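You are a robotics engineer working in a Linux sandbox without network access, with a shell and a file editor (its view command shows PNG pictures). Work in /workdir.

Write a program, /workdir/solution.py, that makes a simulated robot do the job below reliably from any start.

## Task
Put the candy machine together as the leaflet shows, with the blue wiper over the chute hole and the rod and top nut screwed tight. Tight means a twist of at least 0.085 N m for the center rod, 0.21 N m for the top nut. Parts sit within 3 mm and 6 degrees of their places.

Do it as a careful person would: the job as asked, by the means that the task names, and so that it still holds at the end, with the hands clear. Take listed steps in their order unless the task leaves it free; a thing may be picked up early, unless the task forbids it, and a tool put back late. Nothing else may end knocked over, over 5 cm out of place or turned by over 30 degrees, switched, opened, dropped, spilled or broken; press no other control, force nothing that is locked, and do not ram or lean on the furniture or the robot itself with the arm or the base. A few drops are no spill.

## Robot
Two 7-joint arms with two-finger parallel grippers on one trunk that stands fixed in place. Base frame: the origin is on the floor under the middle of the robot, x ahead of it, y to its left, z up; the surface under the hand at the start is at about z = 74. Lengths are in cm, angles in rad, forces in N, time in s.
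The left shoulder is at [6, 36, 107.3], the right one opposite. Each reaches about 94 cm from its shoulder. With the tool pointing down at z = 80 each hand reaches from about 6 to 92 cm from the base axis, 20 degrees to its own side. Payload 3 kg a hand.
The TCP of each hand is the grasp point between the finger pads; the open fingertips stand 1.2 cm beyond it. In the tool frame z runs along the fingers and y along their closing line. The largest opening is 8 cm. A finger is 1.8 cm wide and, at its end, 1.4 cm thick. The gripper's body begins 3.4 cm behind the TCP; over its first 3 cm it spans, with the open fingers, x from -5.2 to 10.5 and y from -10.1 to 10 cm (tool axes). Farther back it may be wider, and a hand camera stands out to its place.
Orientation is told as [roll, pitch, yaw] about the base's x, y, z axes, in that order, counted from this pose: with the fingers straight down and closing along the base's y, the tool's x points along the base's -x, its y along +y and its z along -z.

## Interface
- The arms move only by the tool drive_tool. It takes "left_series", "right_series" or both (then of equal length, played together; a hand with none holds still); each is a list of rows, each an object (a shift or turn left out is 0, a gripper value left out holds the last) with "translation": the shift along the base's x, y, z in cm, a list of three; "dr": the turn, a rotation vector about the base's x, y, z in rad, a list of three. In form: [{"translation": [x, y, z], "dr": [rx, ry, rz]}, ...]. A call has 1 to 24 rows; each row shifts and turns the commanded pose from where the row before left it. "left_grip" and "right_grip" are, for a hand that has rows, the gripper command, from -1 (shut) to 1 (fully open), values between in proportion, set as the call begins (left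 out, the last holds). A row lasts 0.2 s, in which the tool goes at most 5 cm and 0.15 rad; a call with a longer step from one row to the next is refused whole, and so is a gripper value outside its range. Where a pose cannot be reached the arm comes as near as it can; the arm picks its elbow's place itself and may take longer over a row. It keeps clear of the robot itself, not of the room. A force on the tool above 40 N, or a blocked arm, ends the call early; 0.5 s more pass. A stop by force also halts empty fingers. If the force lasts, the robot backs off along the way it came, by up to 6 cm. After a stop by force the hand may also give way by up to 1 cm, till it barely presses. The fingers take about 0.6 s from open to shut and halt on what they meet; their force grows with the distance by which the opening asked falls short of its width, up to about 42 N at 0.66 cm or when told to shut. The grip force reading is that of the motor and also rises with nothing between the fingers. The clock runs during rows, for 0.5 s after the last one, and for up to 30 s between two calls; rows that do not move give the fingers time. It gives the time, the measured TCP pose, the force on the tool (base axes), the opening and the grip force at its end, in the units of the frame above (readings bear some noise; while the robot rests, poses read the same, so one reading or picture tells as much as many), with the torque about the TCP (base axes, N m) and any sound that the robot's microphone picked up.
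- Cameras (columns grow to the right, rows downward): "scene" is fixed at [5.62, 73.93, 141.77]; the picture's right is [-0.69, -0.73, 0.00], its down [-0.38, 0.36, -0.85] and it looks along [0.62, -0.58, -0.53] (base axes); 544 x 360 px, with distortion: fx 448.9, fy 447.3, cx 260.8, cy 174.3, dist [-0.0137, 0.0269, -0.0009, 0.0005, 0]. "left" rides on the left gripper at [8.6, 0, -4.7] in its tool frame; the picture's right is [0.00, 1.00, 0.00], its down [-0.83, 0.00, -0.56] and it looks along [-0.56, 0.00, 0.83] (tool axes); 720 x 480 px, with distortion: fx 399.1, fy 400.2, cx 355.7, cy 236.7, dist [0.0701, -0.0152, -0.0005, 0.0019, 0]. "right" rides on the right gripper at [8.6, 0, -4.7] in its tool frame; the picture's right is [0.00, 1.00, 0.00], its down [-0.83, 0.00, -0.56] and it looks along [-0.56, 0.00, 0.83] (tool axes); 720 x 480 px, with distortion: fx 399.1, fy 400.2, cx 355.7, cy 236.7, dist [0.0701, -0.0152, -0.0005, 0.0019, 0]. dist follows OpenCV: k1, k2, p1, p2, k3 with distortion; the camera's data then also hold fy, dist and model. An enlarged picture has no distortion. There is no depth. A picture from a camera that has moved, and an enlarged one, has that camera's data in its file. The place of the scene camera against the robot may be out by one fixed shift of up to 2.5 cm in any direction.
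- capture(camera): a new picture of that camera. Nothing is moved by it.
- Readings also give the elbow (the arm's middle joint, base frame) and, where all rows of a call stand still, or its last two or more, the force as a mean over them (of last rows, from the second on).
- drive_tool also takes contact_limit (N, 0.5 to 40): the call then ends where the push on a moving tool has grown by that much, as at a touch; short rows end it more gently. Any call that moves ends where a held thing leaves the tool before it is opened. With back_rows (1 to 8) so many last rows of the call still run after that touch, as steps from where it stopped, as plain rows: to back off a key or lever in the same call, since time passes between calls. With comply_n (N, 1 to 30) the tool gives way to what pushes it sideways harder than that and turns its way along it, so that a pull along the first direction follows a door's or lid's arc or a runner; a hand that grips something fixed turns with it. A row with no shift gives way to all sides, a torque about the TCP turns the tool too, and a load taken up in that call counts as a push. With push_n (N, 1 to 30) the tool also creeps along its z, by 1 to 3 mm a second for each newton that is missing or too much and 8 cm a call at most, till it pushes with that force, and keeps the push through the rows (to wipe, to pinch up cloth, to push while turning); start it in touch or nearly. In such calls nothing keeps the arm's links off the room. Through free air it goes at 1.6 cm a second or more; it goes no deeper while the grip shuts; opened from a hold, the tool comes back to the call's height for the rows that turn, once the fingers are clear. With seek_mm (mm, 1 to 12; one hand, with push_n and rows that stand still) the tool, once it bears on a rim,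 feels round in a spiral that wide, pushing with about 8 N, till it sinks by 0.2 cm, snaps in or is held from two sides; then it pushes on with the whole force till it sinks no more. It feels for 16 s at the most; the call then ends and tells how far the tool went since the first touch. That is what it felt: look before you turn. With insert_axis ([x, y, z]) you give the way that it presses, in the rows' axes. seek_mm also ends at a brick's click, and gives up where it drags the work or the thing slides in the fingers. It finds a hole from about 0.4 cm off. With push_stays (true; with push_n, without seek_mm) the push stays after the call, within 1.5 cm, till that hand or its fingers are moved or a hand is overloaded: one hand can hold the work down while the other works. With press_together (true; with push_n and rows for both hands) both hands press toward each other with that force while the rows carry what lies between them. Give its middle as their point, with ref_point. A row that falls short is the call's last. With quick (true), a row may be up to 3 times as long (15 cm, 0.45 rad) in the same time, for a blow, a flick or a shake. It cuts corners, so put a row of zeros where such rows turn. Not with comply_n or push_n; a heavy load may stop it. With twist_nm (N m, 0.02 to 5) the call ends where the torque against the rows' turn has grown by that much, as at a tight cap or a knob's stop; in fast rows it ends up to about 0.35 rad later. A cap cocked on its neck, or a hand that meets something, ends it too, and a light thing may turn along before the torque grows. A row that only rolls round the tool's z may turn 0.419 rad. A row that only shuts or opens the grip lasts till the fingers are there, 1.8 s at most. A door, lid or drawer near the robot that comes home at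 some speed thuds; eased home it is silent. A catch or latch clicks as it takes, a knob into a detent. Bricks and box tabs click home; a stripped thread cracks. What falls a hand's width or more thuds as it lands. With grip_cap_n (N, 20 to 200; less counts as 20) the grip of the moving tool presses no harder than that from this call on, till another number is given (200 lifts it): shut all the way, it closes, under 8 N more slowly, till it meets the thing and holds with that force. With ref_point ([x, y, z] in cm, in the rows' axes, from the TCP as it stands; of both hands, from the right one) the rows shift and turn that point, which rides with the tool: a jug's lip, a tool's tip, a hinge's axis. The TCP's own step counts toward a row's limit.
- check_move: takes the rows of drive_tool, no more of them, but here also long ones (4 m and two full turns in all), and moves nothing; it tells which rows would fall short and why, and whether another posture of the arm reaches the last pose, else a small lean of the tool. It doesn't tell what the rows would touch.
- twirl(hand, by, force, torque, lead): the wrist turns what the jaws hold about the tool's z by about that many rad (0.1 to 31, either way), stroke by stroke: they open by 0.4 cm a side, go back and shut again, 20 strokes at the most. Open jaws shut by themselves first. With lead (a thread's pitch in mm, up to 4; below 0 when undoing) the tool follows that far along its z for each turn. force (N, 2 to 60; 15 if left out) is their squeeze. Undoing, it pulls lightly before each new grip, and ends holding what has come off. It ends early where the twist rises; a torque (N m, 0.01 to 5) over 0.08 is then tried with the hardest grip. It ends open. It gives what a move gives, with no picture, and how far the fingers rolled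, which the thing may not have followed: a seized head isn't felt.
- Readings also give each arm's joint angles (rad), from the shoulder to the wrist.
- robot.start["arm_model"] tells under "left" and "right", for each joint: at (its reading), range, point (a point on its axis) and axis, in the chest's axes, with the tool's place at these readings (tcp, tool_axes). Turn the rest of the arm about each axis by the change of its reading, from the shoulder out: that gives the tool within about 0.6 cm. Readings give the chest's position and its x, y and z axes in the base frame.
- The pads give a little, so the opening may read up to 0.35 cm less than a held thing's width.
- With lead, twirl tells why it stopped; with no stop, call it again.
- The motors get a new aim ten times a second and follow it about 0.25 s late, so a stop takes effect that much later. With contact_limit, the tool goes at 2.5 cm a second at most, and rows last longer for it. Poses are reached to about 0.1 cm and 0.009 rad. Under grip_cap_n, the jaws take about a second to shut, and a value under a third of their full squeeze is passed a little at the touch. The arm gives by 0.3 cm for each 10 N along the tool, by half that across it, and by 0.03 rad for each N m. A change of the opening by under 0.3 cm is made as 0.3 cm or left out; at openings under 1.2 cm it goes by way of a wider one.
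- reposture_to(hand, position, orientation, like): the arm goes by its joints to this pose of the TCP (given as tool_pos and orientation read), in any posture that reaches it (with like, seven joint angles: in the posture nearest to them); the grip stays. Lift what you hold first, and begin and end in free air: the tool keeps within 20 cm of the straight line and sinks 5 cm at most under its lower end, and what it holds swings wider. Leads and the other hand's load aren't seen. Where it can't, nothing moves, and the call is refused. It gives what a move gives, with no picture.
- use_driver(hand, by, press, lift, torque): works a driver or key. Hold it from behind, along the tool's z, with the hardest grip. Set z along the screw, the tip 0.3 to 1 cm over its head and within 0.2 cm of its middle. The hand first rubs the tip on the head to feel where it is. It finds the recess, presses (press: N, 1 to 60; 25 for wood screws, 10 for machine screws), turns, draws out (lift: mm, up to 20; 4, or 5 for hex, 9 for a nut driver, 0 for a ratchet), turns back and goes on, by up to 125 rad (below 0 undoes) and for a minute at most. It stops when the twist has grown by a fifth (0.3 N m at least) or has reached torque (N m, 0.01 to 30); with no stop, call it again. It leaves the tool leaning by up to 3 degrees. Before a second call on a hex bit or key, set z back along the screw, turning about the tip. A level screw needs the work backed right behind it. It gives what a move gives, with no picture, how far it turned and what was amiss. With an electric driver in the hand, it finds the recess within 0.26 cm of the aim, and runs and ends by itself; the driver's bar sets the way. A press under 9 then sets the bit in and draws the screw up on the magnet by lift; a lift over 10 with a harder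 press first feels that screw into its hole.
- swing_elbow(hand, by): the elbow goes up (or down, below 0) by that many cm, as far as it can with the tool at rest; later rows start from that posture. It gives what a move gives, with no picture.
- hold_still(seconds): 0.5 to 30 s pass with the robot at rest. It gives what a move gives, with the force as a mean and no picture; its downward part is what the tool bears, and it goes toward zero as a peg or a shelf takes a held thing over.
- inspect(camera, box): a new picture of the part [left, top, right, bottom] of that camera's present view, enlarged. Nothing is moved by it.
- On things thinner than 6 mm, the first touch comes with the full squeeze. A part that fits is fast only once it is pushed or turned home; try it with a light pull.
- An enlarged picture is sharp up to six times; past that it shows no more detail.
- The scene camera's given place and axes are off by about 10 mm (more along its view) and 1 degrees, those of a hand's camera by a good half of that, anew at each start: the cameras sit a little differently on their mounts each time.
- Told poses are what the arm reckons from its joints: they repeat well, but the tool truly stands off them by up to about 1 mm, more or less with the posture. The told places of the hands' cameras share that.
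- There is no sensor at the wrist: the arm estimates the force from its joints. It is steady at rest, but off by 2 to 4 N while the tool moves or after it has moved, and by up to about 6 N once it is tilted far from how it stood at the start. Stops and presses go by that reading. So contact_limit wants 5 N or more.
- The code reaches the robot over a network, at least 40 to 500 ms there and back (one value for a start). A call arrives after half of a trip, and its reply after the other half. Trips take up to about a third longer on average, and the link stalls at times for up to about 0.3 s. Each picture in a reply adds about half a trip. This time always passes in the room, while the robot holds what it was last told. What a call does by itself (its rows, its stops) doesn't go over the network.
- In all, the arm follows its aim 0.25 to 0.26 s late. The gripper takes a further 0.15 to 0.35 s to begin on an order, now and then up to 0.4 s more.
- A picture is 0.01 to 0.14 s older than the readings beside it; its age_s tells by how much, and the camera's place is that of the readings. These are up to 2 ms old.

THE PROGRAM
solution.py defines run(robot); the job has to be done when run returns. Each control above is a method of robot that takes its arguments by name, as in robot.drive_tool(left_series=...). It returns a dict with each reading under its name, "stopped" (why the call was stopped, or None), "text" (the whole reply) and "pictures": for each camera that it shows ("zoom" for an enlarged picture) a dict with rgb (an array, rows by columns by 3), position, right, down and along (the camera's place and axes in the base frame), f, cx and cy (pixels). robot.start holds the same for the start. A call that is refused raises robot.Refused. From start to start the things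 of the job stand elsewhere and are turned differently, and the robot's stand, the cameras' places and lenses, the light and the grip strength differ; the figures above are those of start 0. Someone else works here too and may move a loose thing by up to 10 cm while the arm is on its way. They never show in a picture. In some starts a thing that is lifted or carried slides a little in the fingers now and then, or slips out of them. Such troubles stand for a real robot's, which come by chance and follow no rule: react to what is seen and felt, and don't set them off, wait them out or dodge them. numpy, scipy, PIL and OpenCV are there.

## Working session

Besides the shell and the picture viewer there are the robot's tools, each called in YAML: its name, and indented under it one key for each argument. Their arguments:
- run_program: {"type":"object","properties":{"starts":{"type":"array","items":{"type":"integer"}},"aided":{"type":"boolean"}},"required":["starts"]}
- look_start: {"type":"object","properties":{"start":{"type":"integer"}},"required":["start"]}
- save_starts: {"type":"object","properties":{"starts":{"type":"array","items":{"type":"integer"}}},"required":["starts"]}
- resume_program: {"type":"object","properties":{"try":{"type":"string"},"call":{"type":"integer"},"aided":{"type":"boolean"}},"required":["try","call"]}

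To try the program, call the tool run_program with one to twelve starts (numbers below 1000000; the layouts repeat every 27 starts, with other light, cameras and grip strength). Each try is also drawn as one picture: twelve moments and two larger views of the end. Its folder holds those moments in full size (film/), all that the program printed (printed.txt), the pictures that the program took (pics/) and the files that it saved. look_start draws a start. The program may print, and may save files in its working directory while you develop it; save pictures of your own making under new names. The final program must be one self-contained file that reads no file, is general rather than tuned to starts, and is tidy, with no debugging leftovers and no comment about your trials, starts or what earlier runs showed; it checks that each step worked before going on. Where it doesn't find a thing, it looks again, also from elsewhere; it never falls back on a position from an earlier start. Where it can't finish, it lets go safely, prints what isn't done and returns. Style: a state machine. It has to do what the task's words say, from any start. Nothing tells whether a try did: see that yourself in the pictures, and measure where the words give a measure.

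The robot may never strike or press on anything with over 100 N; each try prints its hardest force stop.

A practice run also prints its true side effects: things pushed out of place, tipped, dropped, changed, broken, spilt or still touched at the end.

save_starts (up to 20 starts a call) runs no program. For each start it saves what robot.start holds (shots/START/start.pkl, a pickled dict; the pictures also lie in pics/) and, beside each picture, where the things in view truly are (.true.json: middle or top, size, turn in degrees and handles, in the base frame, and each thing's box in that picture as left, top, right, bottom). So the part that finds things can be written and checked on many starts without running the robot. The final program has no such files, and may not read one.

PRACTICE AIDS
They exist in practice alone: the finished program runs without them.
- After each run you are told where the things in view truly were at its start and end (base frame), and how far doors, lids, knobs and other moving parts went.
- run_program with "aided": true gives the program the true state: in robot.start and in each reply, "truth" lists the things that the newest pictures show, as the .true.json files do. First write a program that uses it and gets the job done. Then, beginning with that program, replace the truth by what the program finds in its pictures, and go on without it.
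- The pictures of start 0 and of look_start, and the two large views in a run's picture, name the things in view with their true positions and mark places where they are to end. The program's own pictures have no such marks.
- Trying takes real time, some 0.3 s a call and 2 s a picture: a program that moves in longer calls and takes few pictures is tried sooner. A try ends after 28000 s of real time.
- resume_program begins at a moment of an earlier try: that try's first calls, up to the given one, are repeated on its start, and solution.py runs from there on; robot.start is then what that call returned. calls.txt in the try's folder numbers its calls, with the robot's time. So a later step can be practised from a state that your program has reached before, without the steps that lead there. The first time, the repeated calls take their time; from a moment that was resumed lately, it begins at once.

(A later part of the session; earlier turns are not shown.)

```bash
cd /workdir; cat exp/cal.py; for d in runs/030_*; do echo == $d; cat $d/log.txt | cut -c1-220; done
```

```text
_pic=Hand.picture; _P=[]
def picture(self,box=None):
    p=_pic(self,box); _P.append((self.side,self.width,box,dict(p,rgb=cv2.imencode('.png',p['rgb'])[1]),self.measured)); return p
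Hand.picture=picture
def run(robot):
    robot=Counting(robot); job=Job(robot); w=job.worker; room=_room[0]=job.room
    for hand in w.hands:
        hand.move(shifted(hand.pose, max(w.home(hand)[2, 3] - 2 - hand.pose[2, 3], 0) * UP)); hand.move(w.home(hand))
        log(hand.side,round(hand.calibrate(),2),hand.mount[:3,3].round(2))
    pickle.dump(_P,open('cal.pkl','wb'))
    w.find_machine(); M=[]
    for hand in w.hands:
        try: w.go_to_best(plan_views([hand],room,apply(room.machine,[2,0,7]),26,rad(30)))
        except NoWay: continue
        w.look_at_machine(hand,[2,0,7],20); M.append(_P[-1])
    pickle.dump((room.machine,M),open('mach.pkl','wb'))
    for hand in w.hands: w.park(hand)
== runs/030_start5006
    l drive2  c1 t=1 at [ 59.    21.31 113.33] w=7.99 g=0 F=[-0.9  0.2  0.8] M=[-0.1  -0.07  0.06] e=-2 off [-0.03  0.03  0.02]  
    l drive4  c2 t=2 at [ 58.91  33.97 115.38] w=7.99 g=0 F=[-1.4 -0.7  1. ] M=[ 0.16  0.03 -0.11] e=-0 off [-0.07 -0.02  0.07]  
    l drive1 left_grip=1.0 c3 t=3 at [ 58.91  33.95 115.34] w=7.99 g=0 F=[-0.4  1.3  0.8] M=[-0.1   0.08  0.  ] e=-0 off [-0.07 -0.04  0.03]  
    l drive1 left_grip=-0.7 c6 t=6 at [ 58.95  33.96 115.36] w=1.22 g=0 F=[0.1 2.3 1.7] M=[-0.21  0.1   0.06] e=-0 off [-0.03 -0.03  0.05]  
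    l drive1 left_grip=-0.7 c9 t=9 at [ 58.96  33.96 115.36] w=1.22 g=0 F=[0.3 2.2 1.7] M=[-0.19  0.13  0.05] e=-0 off [-0.02 -0.03  0.05]  
    l drive1 left_grip=0.0 c12 t=11 at [ 58.96  33.96 115.36] w=4.00 g=0 F=[0.1 2.2 1.6] M=[-0.2   0.1   0.06] e=-0 off [-0.02 -0.03  0.05]  
    l drive1 left_grip=1.0 c15 t=14 at [ 58.96  33.96 115.36] w=7.99 g=0 F=[0.1 2.3 1.5] M=[-0.2   0.11  0.05] e=-0 off [-0.02 -0.03  0.05]  
  cal left 0.93 [ 8.512  0.24  -3.039]
left 0.93 [ 8.51  0.24 -3.04]
    r drive2  c19 t=16 at [ 61.39 -33.16 113.31] w=7.99 g=0 F=[0.3 1.1 0.4] M=[-0.18 -0.01 -0.04] e=-0 off [-0.03  0.01  0.  ]  
    r drive4  c20 t=18 at [ 58.99 -34.   115.3 ] w=7.99 g=0 F=[0.8 1.3 1.5] M=[-0.18  0.06 -0.07] e=-0 off [ 0.01  0.01 -0.01]  
    r drive1 right_grip=1.0 c21 t=18 at [ 59.01 -33.99 115.3 ] w=7.99 g=0 F=[0.8 1.3 1.5] M=[-0.17  0.07 -0.07] e=-0 off [ 0.03  0.02 -0.01]  
    r drive1 right_grip=-0.7 c24 t=21 at [ 59.01 -33.99 115.3 ] w=1.19 g=0 F=[0.8 1.3 1.6] M=[-0.19  0.06 -0.06] e=-0 off [ 0.03  0.02 -0.01]  
    r drive1 right_grip=-0.7 c27 t=24 at [ 59.   -33.99 115.3 ] w=1.19 g=0 F=[0.7 1.2 1.7] M=[-0.16  0.07 -0.06] e=-0 off [ 0.02  0.02 -0.01]  
    r drive1 right_grip=0.0 c30 t=26 at [ 59.   -33.99 115.3 ] w=4.00 g=0 F=[0.8 1.3 1.7] M=[-0.18  0.06 -0.06] e=-0 off [ 0.02  0.02 -0.01]  
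    r drive1 right_grip=1.0 c33 t=28 at [ 59.01 -33.99 115.3 ] w=7.99 g=0 F=[0.8 1.2 1.7] M=[-0.18  0.06 -0.06] e=-0 off [ 0.03  0.02 -0.01]  
  cal right 0.89 [ 8.49   0.464 -4.933]
right 0.89 [ 8.49  0.46 -4.93]
 > find_machine
    l drive2  c38 t=31 at [ 58.96  33.99 115.35] w=7.99 g=0 F=[ 1.3 -0.3  0.4] M=[-0.03  0.19  0.  ] e=-0 off [-0.02  0.    0.04]  
    l go True [ 59.   34.  115.3] lean 6 yaw -25 off 0.04 swing 0 j=[ 0.1 -0.  -0.   1.9 -0.   1.4 -0.4]
 > measure_machine
    l drive6  c42 t=35 at [ 63.87  18.26 112.83] w=7.99 g=0 F=[-0.1  0.1  1.4] M=[-0.04  0.08 -0.13] e=-4 off [ 0.   -0.08  0.04]  
    l go True [ 63.9  18.3 112.8] lean 4 yaw -45 off 0.09 swing 1 j=[ 0.2  0.2  0.1  1.7 -0.1  1.4 -0.5]
  search machine v[3] s=0.72 [74.12   9.907 73.978] lean 0.6@105 yaw 179.8 d [-0.63   0.407 -0.022] r [-0.6 -0.1  3.5] (1.2s)
    l drive14  c48 t=42 at [74.61 12.64 98.15] w=7.99 g=0 F=[-1.4 -0.4  0.5] M=[-0.17 -0.11 -0.19] e=-6 off [-0.01  0.    0.01]  
    l go True [74.6 12.6 98.1] lean 4 yaw -135 off 0.01 swing 10 j=[ 0.1  0.6  0.3  1.4 -0.3  1.1 -1.9]
  refine machine v[3, 4] s=0.56 [74.009 10.147 74.221] lean 0.1@-165 yaw -179.6 d [-0.111  0.24   0.243] r [ 0.  -0.1  0.7] (0.3s)
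    l drive2  c52 t=45 at [ 75.23  13.47 100.17] w=7.99 g=0 F=[-0.8 -0.6  0.3] M=[0.   0.12 0.01] e=-5 off [-0.01 -0.    0.04]  
    l go True [ 75.2  13.5 100.1] lean 4 yaw -135 off 0.04 swing 10 j=[ 0.1  0.6  0.3  1.4 -0.2  1.1 -1.9]
    l drive16  c56 t=50 at [ 58.94  33.97 115.31] w=7.99 g=0 F=[1.3 0.4 0.7] M=[-0.16  0.26 -0.12] e=-0 off [-0.04 -0.02  0.  ]  
    l go True [ 59.   34.  115.3] lean 6 yaw -25 off 0.04 swing 0 j=[ 0.  -0.   0.   1.9 -0.   1.4 -0.4]
    r drive12  c58 t=54 at [68.21  3.4  97.1 ] w=7.99 g=0 F=[0.7 0.5 1. ] M=[-0.11  0.1   0.16] e=-11 off [-0.04  0.02 -0.01]  
    r go True [68.2  3.4 97.1] lean 6 yaw 60 off 0.04 swing 9 j=[ 0.4  0.6  0.2  1.4 -0.1  1.  -0.4]
    r drive12  c62 t=58 at [ 58.96 -34.01 115.29] w=7.99 g=0 F=[-0.1  1.8  0.1] M=[-0.19  0.11  0.04] e=-0 off [-0.02  0.   -0.02]  
    r go True [ 59.  -34.  115.3] lean 6 yaw 25 off 0.03 swing 0 j=[ 0.  -0.   0.   1.9 -0.   1.4 -0.4]
== runs/030_start5007
    l drive2  c1 t=1 at [ 58.52  25.   113.33] w=8.02 g=0 F=[ 1.5 -2.3  0.1] M=[0.27 0.1  0.01] e=-1 off [0.   0.02 0.04]  
    l drive4  c2 t=3 at [ 58.95  34.03 115.37] w=8.02 g=0 F=[ 0.3 -0.3  0.8] M=[-0.06  0.14  0.1 ] e=-0 off [-0.04  0.03  0.08]  
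    l drive1 left_grip=1.0 c3 t=4 at [ 58.96  34.   115.34] w=8.02 g=0 F=[ 1.6 -1.4 -0.2] M=[0.12 0.18 0.09] e=-0 off [-0.03  0.    0.05]  
    l drive1 left_grip=-0.7 c6 t=7 at [ 58.96  34.   115.34] w=1.22 g=0 F=[ 1.6 -1.5 -0.1] M=[0.12 0.17 0.09] e=-0 off [-0.03  0.    0.05]  
    l drive1 left_grip=-0.7 c9 t=10 at [ 58.96  34.   115.34] w=1.22 g=0 F=[ 1.6 -1.4 -0.2] M=[0.12 0.17 0.1 ] e=-0 off [-0.03  0.    0.05]  
    l drive1 left_grip=0.0 c12 t=13 at [ 58.96  34.   115.34] w=4.03 g=0 F=[ 1.6 -1.5 -0.2] M=[0.13 0.17 0.1 ] e=-0 off [-0.03  0.    0.05]  
    l drive1 left_grip=1.0 c15 t=16 at [ 58.96  34.   115.34] w=8.02 g=0 F=[ 1.6 -1.4 -0.2] M=[0.12 0.19 0.08] e=-0 off [-0.03  0.    0.05]  
  cal left 0.95 [ 8.858 -0.019 -3.592]
left 0.95 [ 8.86 -0.02 -3.59]
    r drive3  c19 t=19 at [ 55.35 -30.2  113.36] w=8.02 g=0 F=[ 0.4 -0.4 -0.1] M=[ 0.01 -0.02  0.18] e=-1 off [-0.07  0.02  0.07]  
    r drive4  c20 t=21 at [ 58.95 -34.01 115.3 ] w=8.02 g=0 F=[ 0.9 -0.2  0.9] M=[0.19 0.14 0.13] e=-0 off [-0.04 -0.01  0.01]  
    r drive1 right_grip=1.0 c21 t=22 at [ 58.97 -34.01 115.3 ] w=8.02 g=0 F=[ 1.  -0.2  0.3] M=[0.19 0.14 0.11] e=-0 off [-0.02 -0.01  0.01]  
    r drive1 right_grip=-0.7 c24 t=25 at [ 58.97 -34.01 115.29] w=1.25 g=0 F=[ 0.9 -0.2  0.4] M=[0.19 0.15 0.11] e=-0 off [-0.02 -0.01  0.  ]  
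    r drive1 right_grip=-0.7 c27 t=28 at [ 58.97 -34.01 115.29] w=1.25 g=0 F=[ 1.  -0.3  0.3] M=[0.18 0.15 0.11] e=-0 off [-0.02 -0.01  0.  ]  
    r drive1 right_grip=0.0 c30 t=30 at [ 58.97 -34.01 115.29] w=4.03 g=0 F=[ 0.8 -0.2  0.4] M=[0.18 0.13 0.11] e=-0 off [-0.02 -0.01  0.  ]  
    r drive1 right_grip=1.0 c33 t=34 at [ 58.97 -34.01 115.29] w=8.02 g=0 F=[ 1.  -0.2  0.3] M=[0.18 0.15 0.11] e=-0 off [-0.02 -0.01  0.  ]  
  cal right 0.95 [ 8.292 -0.057 -3.868]
right 0.95 [ 8.29 -0.06 -3.87]
 > find_machine
    l drive2  c38 t=37 at [ 59.    33.99 115.32] w=8.02 g=0 F=[ 0.1 -1.3  2.1] M=[0.21 0.03 0.03] e=-0 off [ 0.01 -0.01  0.03]  
    l go True [ 59.   34.  115.3] lean 6 yaw -25 off 0.03 swing 0 j=[ 0.1 -0.  -0.   1.9 -0.   1.4 -0.4]
 > measure_machine
    l drive6  c42 t=41 at [ 64.28  18.37 112.1 ] w=8.02 g=0 F=[-1.3  0.2  1.3] M=[ 0.   -0.13  0.04] e=-4 off [ 0.02 -0.01  0.  ]  
    l go True [ 64.3  18.4 112.1] lean 4 yaw -45 off 0.03 swing 1 j=[ 0.2  0.2  0.1  1.7 -0.1  1.3 -0.5]
  search machine v[3] s=0.74 [74.    10.074 74.035] lean 0.3@88 yaw -179.9 d [-0.5    0.324  0.035] r [-0.3  0.   2.1] (1.1s)
    l drive14  c48 t=50 at [74.47 12.52 97.53] w=8.02 g=0 F=[-0.8 -0.5  0.5] M=[ 0.14 -0.03  0.02] e=-6 off [-0.04  0.01 -0.03]  
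    l go True [74.5 12.5 97.6] lean 4 yaw -135 off 0.05 swing 11 j=[ 0.1  0.6  0.3  1.4 -0.3  1.1 -1.9]
  refine machine v[3, 4] s=0.60 [73.997 10.157 74.066] lean 0.1@109 yaw -179.4 d [-0.003  0.083  0.031] r [-0.1 -0.   0.5] (0.3s)
    l drive2  c52 t=53 at [75.22 13.3  99.34] w=8.02 g=0 F=[-0.5  0.  -0.9] M=[ 0.11 -0.21  0.19] e=-5 off [0.   0.06 0.02]  
    l go True [75.2 13.2 99.3] lean 4 yaw -135 off 0.06 swing 11 j=[ 0.1  0.6  0.3  1.4 -0.3  1.1 -1.9]
    l drive16  c56 t=59 at [ 58.96  34.   115.3 ] w=8.02 g=0 F=[ 1.4 -0.5  1.2] M=[0.02 0.11 0.01] e=-0 off [-0.03  0.    0.01]  
    l go True [ 59.   34.  115.3] lean 6 yaw -25 off 0.03 swing 0 j=[ 0.  -0.   0.   1.9 -0.   1.4 -0.4]
    r drive12  c58 t=62 at [68.08  2.88 97.83] w=8.02 g=0 F=[ 0.1 -0.1  0.1] M=[0.02 0.11 0.  ] e=-11 off [-0.02 -0.02 -0.01]  
    r go True [68.1  2.9 97.8] lean 6 yaw 60 off 0.03 swing 8 j=[ 0.4  0.6  0.2  1.4 -0.1  1.  -0.4]
    r drive12  c62 t=67 at [ 58.95 -34.02 115.28] w=8.02 g=0 F=[ 1.6 -0.9 -0.2] M=[0.19 0.1  0.06] e=-0 off [-0.04 -0.02 -0.01]  
    r go True [ 59.  -34.  115.3] lean 6 yaw 25 off 0.05 swing 0 j=[ 0.  -0.   0.   1.9 -0.   1.4 -0.4]
== runs/030_start5012
    l drive3  c1 t=1 at [ 53.73  10.91 113.32] w=8.01 g=0 F=[ 0.  -1.1 -3.9] M=[ 0.26 -0.01 -0.01] e=-3 off [-0.04  0.03  0.02]  
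    l drive6  c2 t=3 at [ 58.97  34.01 115.3 ] w=8.01 g=0 F=[-0.8 -1.1 -1.6] M=[ 0.07 -0.03 -0.22] e=-0 off [-0.03  0.01  0.  ]  
    l drive1 left_grip=1.0 c3 t=4 at [ 58.97  34.02 115.31] w=8.01 g=0 F=[-0.7 -1.  -1.6] M=[ 0.09 -0.02 -0.22] e=-0 off [-0.03  0.02  0.01]  
    l drive1 left_grip=-0.7 c6 t=8 at [ 58.97  34.01 115.31] w=1.20 g=0 F=[-0.7 -0.9 -1.5] M=[ 0.09 -0.01 -0.21] e=-0 off [-0.03  0.01  0.01]  
    l drive1 left_grip=-0.7 c9 t=10 at [ 58.97  34.01 115.31] w=1.20 g=0 F=[-0.6 -0.9 -1.4] M=[ 0.1  0.  -0.2] e=-0 off [-0.03  0.01  0.01]  
    l drive1 left_grip=0.0 c12 t=13 at [ 58.97  34.01 115.31] w=4.00 g=0 F=[-0.6 -1.  -1.5] M=[ 0.11 -0.02 -0.21] e=-0 off [-0.03  0.01  0.01]  
    l drive1 left_grip=1.0 c15 t=16 at [ 58.97  34.02 115.31] w=8.01 g=0 F=[-0.7 -1.  -1.5] M=[ 0.11 -0.02 -0.2 ] e=-0 off [-0.03  0.02  0.01]  
  cal left 0.91 [ 8.439  0.155 -4.767]
left 0.91 [ 8.44  0.15 -4.77]
    r drive2  c19 t=20 at [ 50.18 -28.4  113.31] w=8.01 g=0 F=[-0.3 -0.1 -1.3] M=[ 0.21 -0.23 -0.15] e=-0 off [ 0.01 -0.05  0.01]  
    r drive4  c20 t=21 at [ 58.97 -34.06 115.34] w=8.01 g=0 F=[-0.7  0.2 -0.2] M=[-0.06 -0.22 -0.03] e=-0 off [-0.03 -0.06  0.04]  
    r drive1 right_grip=1.0 c21 t=22 at [ 59.   -34.04 115.25] w=8.01 g=0 F=[ 0.   0.2 -0.2] M=[-0.08 -0.18 -0.1 ] e=-0 off [-0.   -0.04 -0.05]  
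    r drive1 right_grip=-0.7 c24 t=26 at [ 58.99 -34.04 115.26] w=1.23 g=0 F=[-0.1  0.2 -0.2] M=[-0.08 -0.19 -0.1 ] e=-0 off [-0.01 -0.04 -0.04]  
    r drive1 right_grip=-0.7 c27 t=29 at [ 58.99 -34.04 115.26] w=1.23 g=0 F=[ 0.1  0.2 -0.2] M=[-0.11 -0.16 -0.1 ] e=-0 off [-0.01 -0.04 -0.04]  
    r drive1 right_grip=0.0 c30 t=32 at [ 58.99 -34.04 115.26] w=4.03 g=0 F=[-0.1  0.1 -0.3] M=[-0.08 -0.17 -0.1 ] e=-0 off [-0.01 -0.04 -0.04]  
    r drive1 right_grip=1.0 c33 t=34 at [ 58.99 -34.04 115.26] w=8.01 g=0 F=[-0.2  0.1 -0.1] M=[-0.08 -0.19 -0.11] e=-0 off [-0.01 -0.04 -0.04]  
  cal right 0.95 [ 8.917  0.17  -3.678]
right 0.95 [ 8.92  0.17 -3.68]
 > find_machine
    l drive2  c38 t=38 at [ 58.97  34.01 115.31] w=8.01 g=0 F=[-1.9 -0.5 -0.1] M=[ 0.03 -0.25 -0.25] e=-0 off [-0.03  0.01  0.01]  
    l go True [ 59.   34.  115.3] lean 6 yaw -25 off 0.03 swing 0 j=[ 0.2 -0.  -0.1  1.9 -0.   1.4 -0.4]
 > measure_machine
    l drive7  c42 t=42 at [ 63.12  13.54 111.  ] w=8.01 g=0 F=[-0.7 -0.1  1.3] M=[ 0.09 -0.1  -0.05] e=-5 off [ 0.04 -0.02  0.01]  
    l go True [ 63.1  13.6 111. ] lean 4 yaw -45 off 0.05 swing 0 j=[ 0.4  0.2  0.   1.7 -0.   1.3 -0.4]
  search machine v[3] s=0.75 [73.928  5.353 73.907] lean 0.0@-40 yaw -179.8 d [-0.572  0.353 -0.093] r [0.  0.  2.5] (1.3s)
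    l drive7  c48 t=49 at [ 58.97  34.12 115.29] w=8.01 g=0 F=[-1.1 -1.3  0.1] M=[ 0.1  -0.14 -0.15] e=-0 off [-0.03  0.12 -0.01]  
    l go True [ 59.   34.  115.3] lean 6 yaw -25 off 0.12 swing 0 j=[ 0.2 -0.  -0.1  1.9 -0.   1.4 -0.4]
    r drive12  c50 t=53 at [70.27  2.3  97.31] w=8.01 g=0 F=[-0.3 -0.6 -1.2] M=[ 0.13 -0.1  -0.12] e=-13 off [-0.03 -0.01 -0.02]  
    r go True [70.3  2.3 97.3] lean 4 yaw 60 off 0.04 swing 9 j=[ 0.4  0.8  0.2  1.1 -0.2  1.3 -0.4]
  refine machine v[3, 4] s=0.65 [73.975  5.309 73.836] lean 0.0@89 yaw -179.9 d [ 0.047 -0.044 -0.071] r [-0.   0.  -0.1] (0.4s)
    r drive12  c54 t=58 at [ 59.   -34.01 115.28] w=8.01 g=0 F=[-0.1  0.  -0.9] M=[-0.08 -0.16 -0.05] e=-0 off [ 0.   -0.01 -0.02]  
    r go True [ 59.  -34.  115.3] lean 6 yaw 25 off 0.02 swing 0 j=[ 0.1 -0.   0.   1.9 -0.   1.4 -0.4]
    l drive10  c56 t=61 at [68.22  8.5  97.92] w=8.01 g=0 F=[ 0.  -2.  -1.8] M=[ 0.31 -0.01  0.11] e=-9 off [-0.05 -0.08 -0.05]  
    l go True [68.3  8.6 98. ] lean 4 yaw -45 off 0.11 swing 1 j=[ 0.4  0.5  0.   1.5 -0.   1.1 -0.3]
    l drive10  c60 t=66 at [ 58.94  33.99 115.31] w=8.01 g=0 F=[-1.1 -1.2 -0.1] M=[ 0.32 -0.11 -0.21] e=-0 off [-0.06 -0.01  0.01]  
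    l go True [ 59.   34.  115.3] lean 6 yaw -25 off 0.06 swing 0 j=[ 0.2 -0.  -0.1  1.9 -0.   1.4 -0.4]
    r drive12  c62 t=69 at [69.81  1.4  98.91] w=8.01 g=0 F=[-0.4  0.6 -1.9] M=[-0.09 -0.07 -0.04] e=-12 off [-0.02 -0.01 -0.07]  
    r go True [69.8  1.4 99. ] lean 4 yaw 60 off 0.08 swing 9 j=[ 0.4  0.8  0.2  1.1 -0.2  1.3 -0.4]
    r drive12  c66 t=74 at [ 58.96 -34.04 115.37] w=8.01 g=0 F=[-0.1 -0.7 -1.8] M=[ 0.2  -0.12  0.09] e=-0 off [-0.04 -0.04  0.07]  
    r go True [ 59.  -34.  115.3] lean 6 yaw 25 off 0.09 swing 0 j=[ 0.  -0.   0.   1.9 -0.   1.4 -0.4]
== runs/030_start5022
    l drive2  c1 t=1 at [ 51.76  15.1  113.37] w=8.00 g=0 F=[ 1.9 -0.4 -0.8] M=[ 0.03  0.43 -0.1 ] e=-2 off [-0.02 -0.01  0.09]  
    l drive6  c2 t=3 at [ 59.05  34.03 115.21] w=8.00 g=0 F=[ 0.8 -1.4  0.3] M=[ 0.09  0.31 -0.03] e=-0 off [ 0.04  0.05 -0.07]  
    l drive1 left_grip=1.0 c3 t=4 at [ 59.02  34.01 115.25] w=8.00 g=0 F=[ 1.1 -0.7  1.1] M=[-0.06  0.33 -0.07] e=-0 off [ 0.01  0.03 -0.03]  
    l drive1 left_grip=-0.7 c6 t=6 at [ 59.02  34.01 115.25] w=1.21 g=0 F=[ 1.2 -0.8  1.3] M=[-0.04  0.34 -0.08] e=-0 off [ 0.01  0.03 -0.03]  
    l drive1 left_grip=-0.7 c9 t=9 at [ 59.02  34.01 115.25] w=1.21 g=0 F=[ 1.3 -0.8  1.1] M=[-0.04  0.35 -0.08] e=-0 off [ 0.01  0.03 -0.03]  
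    l drive1 left_grip=0.0 c12 t=11 at [ 59.02  34.01 115.25] w=4.01 g=0 F=[ 1.5 -0.9  1.2] M=[-0.04  0.36 -0.08] e=-0 off [ 0.01  0.03 -0.03]  
    l drive1 left_grip=1.0 c15 t=14 at [ 59.02  34.01 115.25] w=8.00 g=0 F=[ 1.4 -0.8  1. ] M=[-0.05  0.36 -0.08] e=-0 off [ 0.01  0.03 -0.03]  
  cal left 0.95 [ 8.002  0.012 -3.47 ]
left 0.95 [ 8.    0.01 -3.47]
    r drive2  c19 t=16 at [ 58.59 -33.52 113.29] w=8.00 g=0 F=[-0.9  1.2 -0.2] M=[-0.13 -0.15  0.09] e=-0 off [-0.03 -0.01  0.01]  
    r drive4  c20 t=18 at [ 58.94 -34.04 115.23] w=8.00 g=0 F=[-0.9  1.3 -0.9] M=[ 0.09 -0.16 -0.17] e=-0 off [-0.07 -0.02 -0.05]  
    r drive1 right_grip=1.0 c21 t=18 at [ 59.   -34.   115.22] w=8.00 g=0 F=[-0.6  1.9 -1.1] M=[-0.03 -0.17 -0.14] e=-0 off [-0.01  0.02 -0.06]  
    r drive1 right_grip=-0.7 c24 t=22 at [ 59.   -34.   115.22] w=1.22 g=0 F=[-0.5  1.9 -0.9] M=[-0.03 -0.18 -0.15] e=-0 off [-0.01  0.02 -0.06]  
    r drive1 right_grip=-0.7 c27 t=24 at [ 59.   -34.   115.22] w=1.22 g=0 F=[-0.6  1.8 -1.1] M=[-0.05 -0.17 -0.12] e=-0 off [-0.01  0.02 -0.06]  
    r drive1 right_grip=0.0 c30 t=26 at [ 59.   -34.   115.22] w=4.02 g=0 F=[-0.5  1.7 -1. ] M=[-0.03 -0.16 -0.13] e=-0 off [-0.01  0.02 -0.06]  
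    r drive1 right_grip=1.0 c33 t=29 at [ 59.   -34.   115.22] w=8.00 g=0 F=[-0.5  1.8 -1. ] M=[-0.02 -0.15 -0.14] e=-0 off [-0.01  0.02 -0.06]  
  cal right 0.96 [ 8.605  0.52  -4.036]
right 0.96 [ 8.6   0.52 -4.04]
 > find_machine
    l drive2  c38 t=32 at [ 59.02  34.02 115.25] w=8.00 g=0 F=[ 0.6 -0.6  1.7] M=[-0.06  0.37 -0.07] e=-0 off [ 0.01  0.04 -0.03]  
    l go True [ 59.   34.  115.3] lean 6 yaw -25 off 0.05 swing 0 j=[ 0.2 -0.  -0.1  1.9 -0.   1.4 -0.4]
 > measure_machine
    l drive5  c42 t=35 at [ 63.2   19.36 112.35] w=8.00 g=0 F=[ 0.9 -1.4  0.6] M=[ 0.1   0.3  -0.08] e=-4 off [-0.01 -0.02  0.03]  
    l go True [ 63.2  19.4 112.3] lean 4 yaw -45 off 0.03 swing 0 j=[ 0.3  0.2  0.   1.7 -0.   1.3 -0.5]
  search machine v[3] s=0.68 [73.876 10.255 73.862] lean 0.3@5 yaw -179.9 d [-0.624  0.255 -0.138] r [-0.   0.3  1.7] (1.4s)
    l drive14  c48 t=42 at [74.96 13.18 97.59] w=8.00 g=0 F=[-0.3 -0.1  2.2] M=[ 0.05  0.26 -0.12] e=-6 off [-0.02 -0.05 -0.02]  
    l go True [75.  13.2 97.6] lean 4 yaw -135 off 0.06 swing 7 j=[ 0.2  0.6  0.2  1.4 -0.2  1.1 -1.9]
  refine machine v[3, 4] s=0.66 [73.905 10.245 73.875] lean 0.2@25 yaw -180.0 d [ 0.028 -0.011  0.013] r [-0.1  0.2 -0.1] (0.3s)
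    l drive2  c52 t=45 at [75.66 13.89 99.37] w=8.00 g=0 F=[ 1.1 -1.9 -0.7] M=[-0.04  0.35  0.03] e=-6 off [-0.02 -0.04  0.03]  
    l go True [75.7 13.9 99.3] lean 4 yaw -135 off 0.05 swing 7 j=[ 0.2  0.6  0.2  1.4 -0.2  1.1 -1.9]
    l drive16  c56 t=50 at [ 59.    33.95 115.3 ] w=8.00 g=0 F=[ 1.  -1.3  1.7] M=[ 0.04  0.36 -0.16] e=-0 off [-0.01 -0.03  0.02]  
    l go True [ 59.   34.  115.3] lean 6 yaw -25 off 0.04 swing 0 j=[ 0.1 -0.  -0.   1.9 -0.   1.4 -0.4]
    r drive12  c58 t=53 at [68.53  3.25 97.59] w=8.00 g=0 F=[-0.2  0.5 -0.4] M=[ 0.08 -0.09 -0.11] e=-11 off [ 0.07  0.03 -0.  ]  
    r go True [68.5  3.2 97.6] lean 6 yaw 60 off 0.07 swing 9 j=[ 0.4  0.6  0.2  1.4 -0.1  1.  -0.4]
    r drive12  c62 t=58 at [ 59.05 -34.03 115.24] w=8.00 g=0 F=[-0.3  0.7  0.6] M=[-0.02 -0.09  0.01] e=-0 off [ 0.04 -0.01 -0.04]  
    r go True [ 59.  -34.  115.3] lean 6 yaw 25 off 0.06 swing 0 j=[ 0.  -0.   0.   1.9 -0.   1.4 -0.4]
== runs/030_start5032
    l drive3  c1 t=1 at [ 53.02  15.78 113.38] w=8.00 g=0 F=[ 0.7 -0.5  0.3] M=[-0.06  0.05 -0.07] e=-2 off [-0.05  0.02  0.09]  
    l drive5  c2 t=3 at [ 59.    34.02 115.34] w=8.00 g=0 F=[-0.8 -1.3  0.2] M=[ 0.13  0.02 -0.3 ] e=-0 off [0.01 0.03 0.05]  
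    l drive1 left_grip=1.0 c3 t=4 at [ 58.96  34.06 115.31] w=8.00 g=0 F=[ 0.1 -0.4  0.2] M=[ 0.11  0.03 -0.21] e=-0 off [-0.03  0.07  0.02]  
    l drive1 left_grip=-0.7 c6 t=6 at [ 58.96  34.05 115.31] w=1.20 g=0 F=[-0.3 -0.4  0.3] M=[ 0.14  0.01 -0.18] e=-0 off [-0.03  0.06  0.02]  
    l drive1 left_grip=-0.7 c9 t=8 at [ 58.96  34.05 115.3 ] w=1.20 g=0 F=[-0.3 -0.5  0.3] M=[ 0.14  0.01 -0.18] e=-0 off [-0.03  0.06  0.01]  
    l drive1 left_grip=0.0 c12 t=11 at [ 58.96  34.05 115.31] w=4.00 g=0 F=[-0.3 -0.5  0.4] M=[ 0.14  0.   -0.17] e=-0 off [-0.03  0.06  0.02]  
    l drive1 left_grip=1.0 c15 t=13 at [ 58.96  34.05 115.3 ] w=8.00 g=0 F=[-0.2 -0.4  0.4] M=[ 0.14  0.01 -0.17] e=-0 off [-0.03  0.06  0.01]  
  cal left 0.95 [ 8.153  0.403 -3.178]
left 0.95 [ 8.15  0.4  -3.18]
    r drive3  c19 t=16 at [ 52.38 -29.95 113.32] w=8.00 g=0 F=[-0.1 -1.2  0.4] M=[0.11 0.02 0.14] e=-1 off [-0.09  0.    0.03]  
    r drive4  c20 t=17 at [ 58.9  -33.96 115.28] w=8.00 g=0 F=[ 0.3 -0.1  0.6] M=[0.12 0.06 0.05] e=-0 off [-0.09  0.05 -0.01]  
    r drive1 right_grip=1.0 c21 t=18 at [ 58.9  -33.97 115.23] w=8.00 g=0 F=[ 0.6 -1.4  1.3] M=[ 0.25 -0.01  0.05] e=-0 off [-0.09  0.04 -0.06]  
    r drive1 right_grip=-0.7 c24 t=21 at [ 58.9  -33.97 115.23] w=1.17 g=0 F=[ 0.5 -1.3  1.4] M=[ 0.24 -0.02  0.05] e=-0 off [-0.09  0.04 -0.06]  
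    r drive1 right_grip=-0.7 c27 t=23 at [ 58.9  -33.97 115.23] w=1.17 g=0 F=[ 0.5 -1.4  1.5] M=[ 0.26 -0.02  0.05] e=-0 off [-0.09  0.04 -0.06]  
    r drive1 right_grip=0.0 c30 t=26 at [ 58.9  -33.97 115.23] w=3.98 g=0 F=[ 0.7 -1.3  1.4] M=[0.24 0.   0.05] e=-0 off [-0.09  0.04 -0.06]  
    r drive1 right_grip=1.0 c33 t=28 at [ 58.9  -33.97 115.23] w=7.98 g=0 F=[ 0.5 -1.5  1.4] M=[ 0.26 -0.01  0.04] e=-0 off [-0.09  0.04 -0.06]  
  cal right 0.92 [ 8.495 -0.459 -5.087]
right 0.92 [ 8.5  -0.46 -5.09]
 > find_machine
    l drive2  c38 t=31 at [ 58.97  34.03 115.3 ] w=8.00 g=0 F=[-0.1 -0.1  0.3] M=[-0.03 -0.01  0.08] e=-0 off [-0.02  0.04  0.01]  
    l go True [ 59.   34.  115.3] lean 6 yaw -25 off 0.05 swing 0 j=[ 0.2 -0.  -0.1  1.9 -0.   1.4 -0.4]
 > measure_machine
    l drive6  c42 t=34 at [ 63.42  18.12 112.63] w=8.00 g=0 F=[-0.7 -0.2  0.8] M=[ 0.14 -0.07  0.04] e=-4 off [-0.   -0.04  0.04]  
    l go True [ 63.4  18.2 112.6] lean 4 yaw -45 off 0.06 swing 0 j=[ 0.3  0.2  0.   1.7 -0.   1.3 -0.5]
  search machine v[3] s=0.65 [73.903  9.896 73.97 ] lean 0.6@40 yaw -180.0 d [-0.847  0.396 -0.03 ] r [-0.3  0.4  3.2] (1.2s)
    l drive14  c48 t=41 at [74.57 13.18 98.05] w=8.00 g=0 F=[-0.2  0.1  1.8] M=[ 0.05  0.03 -0.04] e=-6 off [0.   0.03 0.06]  
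    l go True [74.6 13.1 98. ] lean 4 yaw -135 off 0.07 swing 7 j=[ 0.2  0.6  0.2  1.4 -0.2  1.1 -1.9]
  refine machine v[3, 4] s=0.57 [73.899 10.053 74.068] lean 0.1@-41 yaw -179.1 d [-0.003  0.157  0.099] r [0.1 0.1 0.9] (0.3s)
    l drive2  c52 t=44 at [75.22 13.97 99.82] w=8.00 g=0 F=[ 0.2 -1.1  1.2] M=[ 0.09 -0.12 -0.14] e=-6 off [-0.    0.03  0.02]  
    l go True [75.2 13.9 99.8] lean 4 yaw -135 off 0.03 swing 7 j=[ 0.2  0.6  0.2  1.4 -0.2  1.1 -1.9]
    l drive16  c56 t=49 at [ 58.94  34.03 115.32] w=8.00 g=0 F=[ 0.  -0.5  0.6] M=[ 0.11 -0.12 -0.16] e=-0 off [-0.05  0.04  0.03]  
    l go True [ 59.   34.  115.3] lean 6 yaw -25 off 0.07 swing 0 j=[ 0.1 -0.  -0.   1.9 -0.   1.4 -0.4]
    r drive13  c58 t=52 at [68.02  6.63 97.75] w=7.98 g=0 F=[ 1.9 -1.2  0.9] M=[ 0.11  0.01 -0.03] e=-15 off [-0.03  0.01 -0.  ]  
    r go True [68.1  6.6 97.8] lean 4 yaw 45 off 0.03 swing 10 j=[ 0.5  0.8  0.2  1.  -0.2  1.4 -0.1]
    r drive13  c62 t=57 at [ 58.94 -34.04 115.31] w=7.98 g=0 F=[ 1.4 -0.1  3.3] M=[0.09 0.15 0.05] e=-0 off [-0.05 -0.03  0.02]  
    r go True [ 59.  -34.  115.3] lean 6 yaw 25 off 0.06 swing 0 j=[ 0.  -0.   0.   1.9 -0.   1.4 -0.4]
== runs/030_start82
    l drive1  c1 t=1 at [ 40.44  -7.04 113.28] w=8.00 g=0 F=[ 1.8  1.9 -1.6] M=[-0.23  0.17 -0.04] e=-6 off [ 0.02 -0.03 -0.02]  
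    l drive12  c2 t=4 at [ 59.01  33.98 115.33] w=8.00 g=0 F=[-1.   0.8  1.2] M=[-0.15 -0.23 -0.02] e=0 off [ 0.01 -0.02  0.03]  
    l drive1 left_grip=1.0 c3 t=5 at [ 59.01  33.97 115.33] w=8.00 g=0 F=[-0.6  1.3  0.5] M=[-0.15 -0.19  0.02] e=0 off [ 0.01 -0.03  0.03]  
    l drive1 left_grip=-0.7 c6 t=8 at [ 59.01  33.96 115.33] w=1.18 g=0 F=[-0.6  1.3  0.4] M=[-0.14 -0.18  0.01] e=0 off [ 0.01 -0.04  0.03]  
    l drive1 left_grip=-0.7 c9 t=10 at [ 59.01  33.96 115.33] w=1.18 g=0 F=[-0.5  1.2  0.3] M=[-0.13 -0.18  0.02] e=0 off [ 0.01 -0.04  0.03]  
    l drive1 left_grip=0.0 c12 t=12 at [ 59.01  33.96 115.33] w=3.97 g=0 F=[-0.5  1.2  0.3] M=[-0.13 -0.18  0.02] e=0 off [ 0.01 -0.04  0.03]  
    l drive1 left_grip=1.0 c15 t=14 at [ 59.01  33.96 115.33] w=7.98 g=0 F=[-0.5  1.3  0.3] M=[-0.14 -0.18  0.02] e=0 off [ 0.01 -0.04  0.03]  
  cal left 0.96 [ 8.06   0.143 -3.694]
left 0.96 [ 8.06  0.14 -3.69]
    r drive1  c19 t=17 at [ 41.58 -46.26 113.28] w=8.00 g=0 F=[-0.4 -2.1 -1.8] M=[0.34 0.07 0.07] e=-2 off [ 0.02 -0.01 -0.02]  
    r drive6  c20 t=19 at [ 59.04 -33.99 115.28] w=8.00 g=0 F=[-1.7 -3.2  0.2] M=[ 0.32 -0.08 -0.13] e=-0 off [ 0.04  0.01 -0.02]  
    r drive1 right_grip=1.0 c21 t=19 at [ 59.01 -33.98 115.29] w=8.00 g=0 F=[-2.  -2.7 -0.1] M=[ 0.24 -0.09 -0.05] e=-1 off [ 0.01  0.02 -0.01]  
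    r drive1 right_grip=-0.7 c24 t=22 at [ 59.01 -33.99 115.29] w=1.15 g=0 F=[-2.  -2.7 -0.1] M=[ 0.24 -0.08 -0.06] e=-1 off [ 0.01  0.01 -0.01]  
    r drive1 right_grip=-0.7 c27 t=25 at [ 59.01 -33.99 115.29] w=1.15 g=0 F=[-2.  -2.7 -0.1] M=[ 0.24 -0.08 -0.08] e=-1 off [ 0.01  0.01 -0.01]  
    r drive1 right_grip=0.0 c30 t=27 at [ 59.01 -33.99 115.29] w=3.97 g=0 F=[-2.  -2.7 -0.1] M=[ 0.25 -0.08 -0.06] e=-1 off [ 0.01  0.01 -0.01]  
    r drive1 right_grip=1.0 c33 t=29 at [ 59.01 -33.99 115.29] w=7.96 g=0 F=[-2.  -2.8 -0.1] M=[ 0.23 -0.08 -0.07] e=-1 off [ 0.01  0.01 -0.01]  
  cal right 0.94 [ 8.381 -0.088 -5.165]
right 0.94 [ 8.38 -0.09 -5.16]
 > find_machine
    l drive2  c38 t=32 at [ 59.01  33.96 115.33] w=7.98 g=0 F=[ 1.2  2.3 -0.5] M=[-0.24 -0.13  0.07] e=0 off [ 0.01 -0.04  0.03]  
    l go True [ 59.   34.  115.3] lean 6 yaw -25 off 0.05 swing 1 j=[ 0.4 -0.  -0.4  1.9 -0.1  1.4 -0.4]
    r drive2  c42 t=34 at [ 59.01 -33.99 115.29] w=7.96 g=0 F=[-2.  -2.7 -0.1] M=[ 0.23 -0.09 -0.08] e=-1 off [ 0.01  0.01 -0.01]  
    r go True [ 59.  -34.  115.3] lean 6 yaw 25 off 0.02 swing 0 j=[-0.1 -0.   0.1  1.9 -0.   1.4 -0.4]
 > measure_machine
    r drive5  c46 t=37 at [ 50.04 -44.42 110.5 ] w=7.96 g=0 F=[ 0.  -1.7 -0.4] M=[ 0.35  0.11 -0.02] e=-0 off [-0.02 -0.    0.01]  
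    r go True [ 50.1 -44.4 110.5] lean 4 yaw 15 off 0.02 swing 0 j=[-0.2 -0.3  0.   2.3 -0.   1.2 -0.4]
  search machine v[4] s=0.68 [ 63.06  -41.53   73.894] lean 0.3@-87 yaw 134.8 d [-0.69  -0.03  -0.106] r [ 0.3  0.  -4.4] (1.2s)
    r drive14  c52 t=45 at [ 62.83 -44.12  95.83] w=7.96 g=0 F=[-1.9  0.9  0.1] M=[-0.07 -0.1   0.13] e=2 off [-0.03 -0.02 -0.02]  
    r go True [ 62.9 -44.1  95.9] lean 4 yaw 105 off 0.04 swing 0 j=[-0.1  0.2 -0.   2.1 -0.1  0.8 -1.9]
  refine machine v[4, 5] s=0.66 [ 63.039 -41.545  73.944] lean 0.1@-73 yaw 134.8 d [-0.021 -0.015  0.05 ] r [ 0.1  0.  -0. ] (0.3s)
    r drive12  c56 t=49 at [ 58.94 -33.99 115.31] w=7.96 g=0 F=[-1.2 -1.2 -0.2] M=[ 0.18 -0.11  0.01] e=-0 off [-0.06  0.01  0.01]  
    r go True [ 59.  -34.  115.3] lean 6 yaw 25 off 0.06 swing 0 j=[ 0.  -0.   0.   1.9 -0.   1.4 -0.4]
    l go False [ 55.9 -30.7  96.5] lean 16 yaw -60 off 67.44 swing 1 j=[ 0.4 -0.  -0.4  1.9 -0.1  1.4 -0.4]
    l drive23  c59 t=55 at [ 53.7  -32.55  96.44] w=7.98 g=0 F=[2.3 0.3 0.7] M=[-0.1   0.24  0.07] e=-25 off [ 0.   -0.04 -0.04]  
    l go True [ 53.7 -32.5  96.5] lean 16 yaw -45 off 0.06 swing 1 j=[ 1.   1.  -0.   0.9 -0.   1.   0.2]
    l drive23  c63 t=61 at [ 58.99  33.97 115.27] w=7.98 g=0 F=[0.2 1.  2.1] M=[-0.04  0.04  0.03] e=0 off [-0.01 -0.03 -0.03]  
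    l go True [ 59.   34.  115.3] lean 6 yaw -25 off 0.04 swing 1 j=[ 0.4 -0.  -0.4  1.9 -0.   1.4 -0.4]
    r drive6  c65 t=63 at [ 56.7  -41.61  97.6 ] w=7.96 g=0 F=[-1.  -1.2 -1.3] M=[0.05 0.02 0.09] e=1 off [-0.01  0.   -0.02]  
    r go True [ 56.7 -41.6  97.6] lean 4 yaw 15 off 0.02 swing 0 j=[-0.1  0.  -0.   2.3 -0.   0.9 -0.3]
    r drive6  c69 t=66 at [ 58.99 -34.03 115.25] w=7.96 g=0 F=[-2.2 -0.7 -0.3] M=[ 0.04 -0.04  0.02] e=-0 off [-0.01 -0.03 -0.05]  
    r go True [ 59.  -34.  115.3] lean 6 yaw 25 off 0.06 swing 0 j=[ 0.  -0.   0.   1.9 -0.   1.4 -0.4]
```

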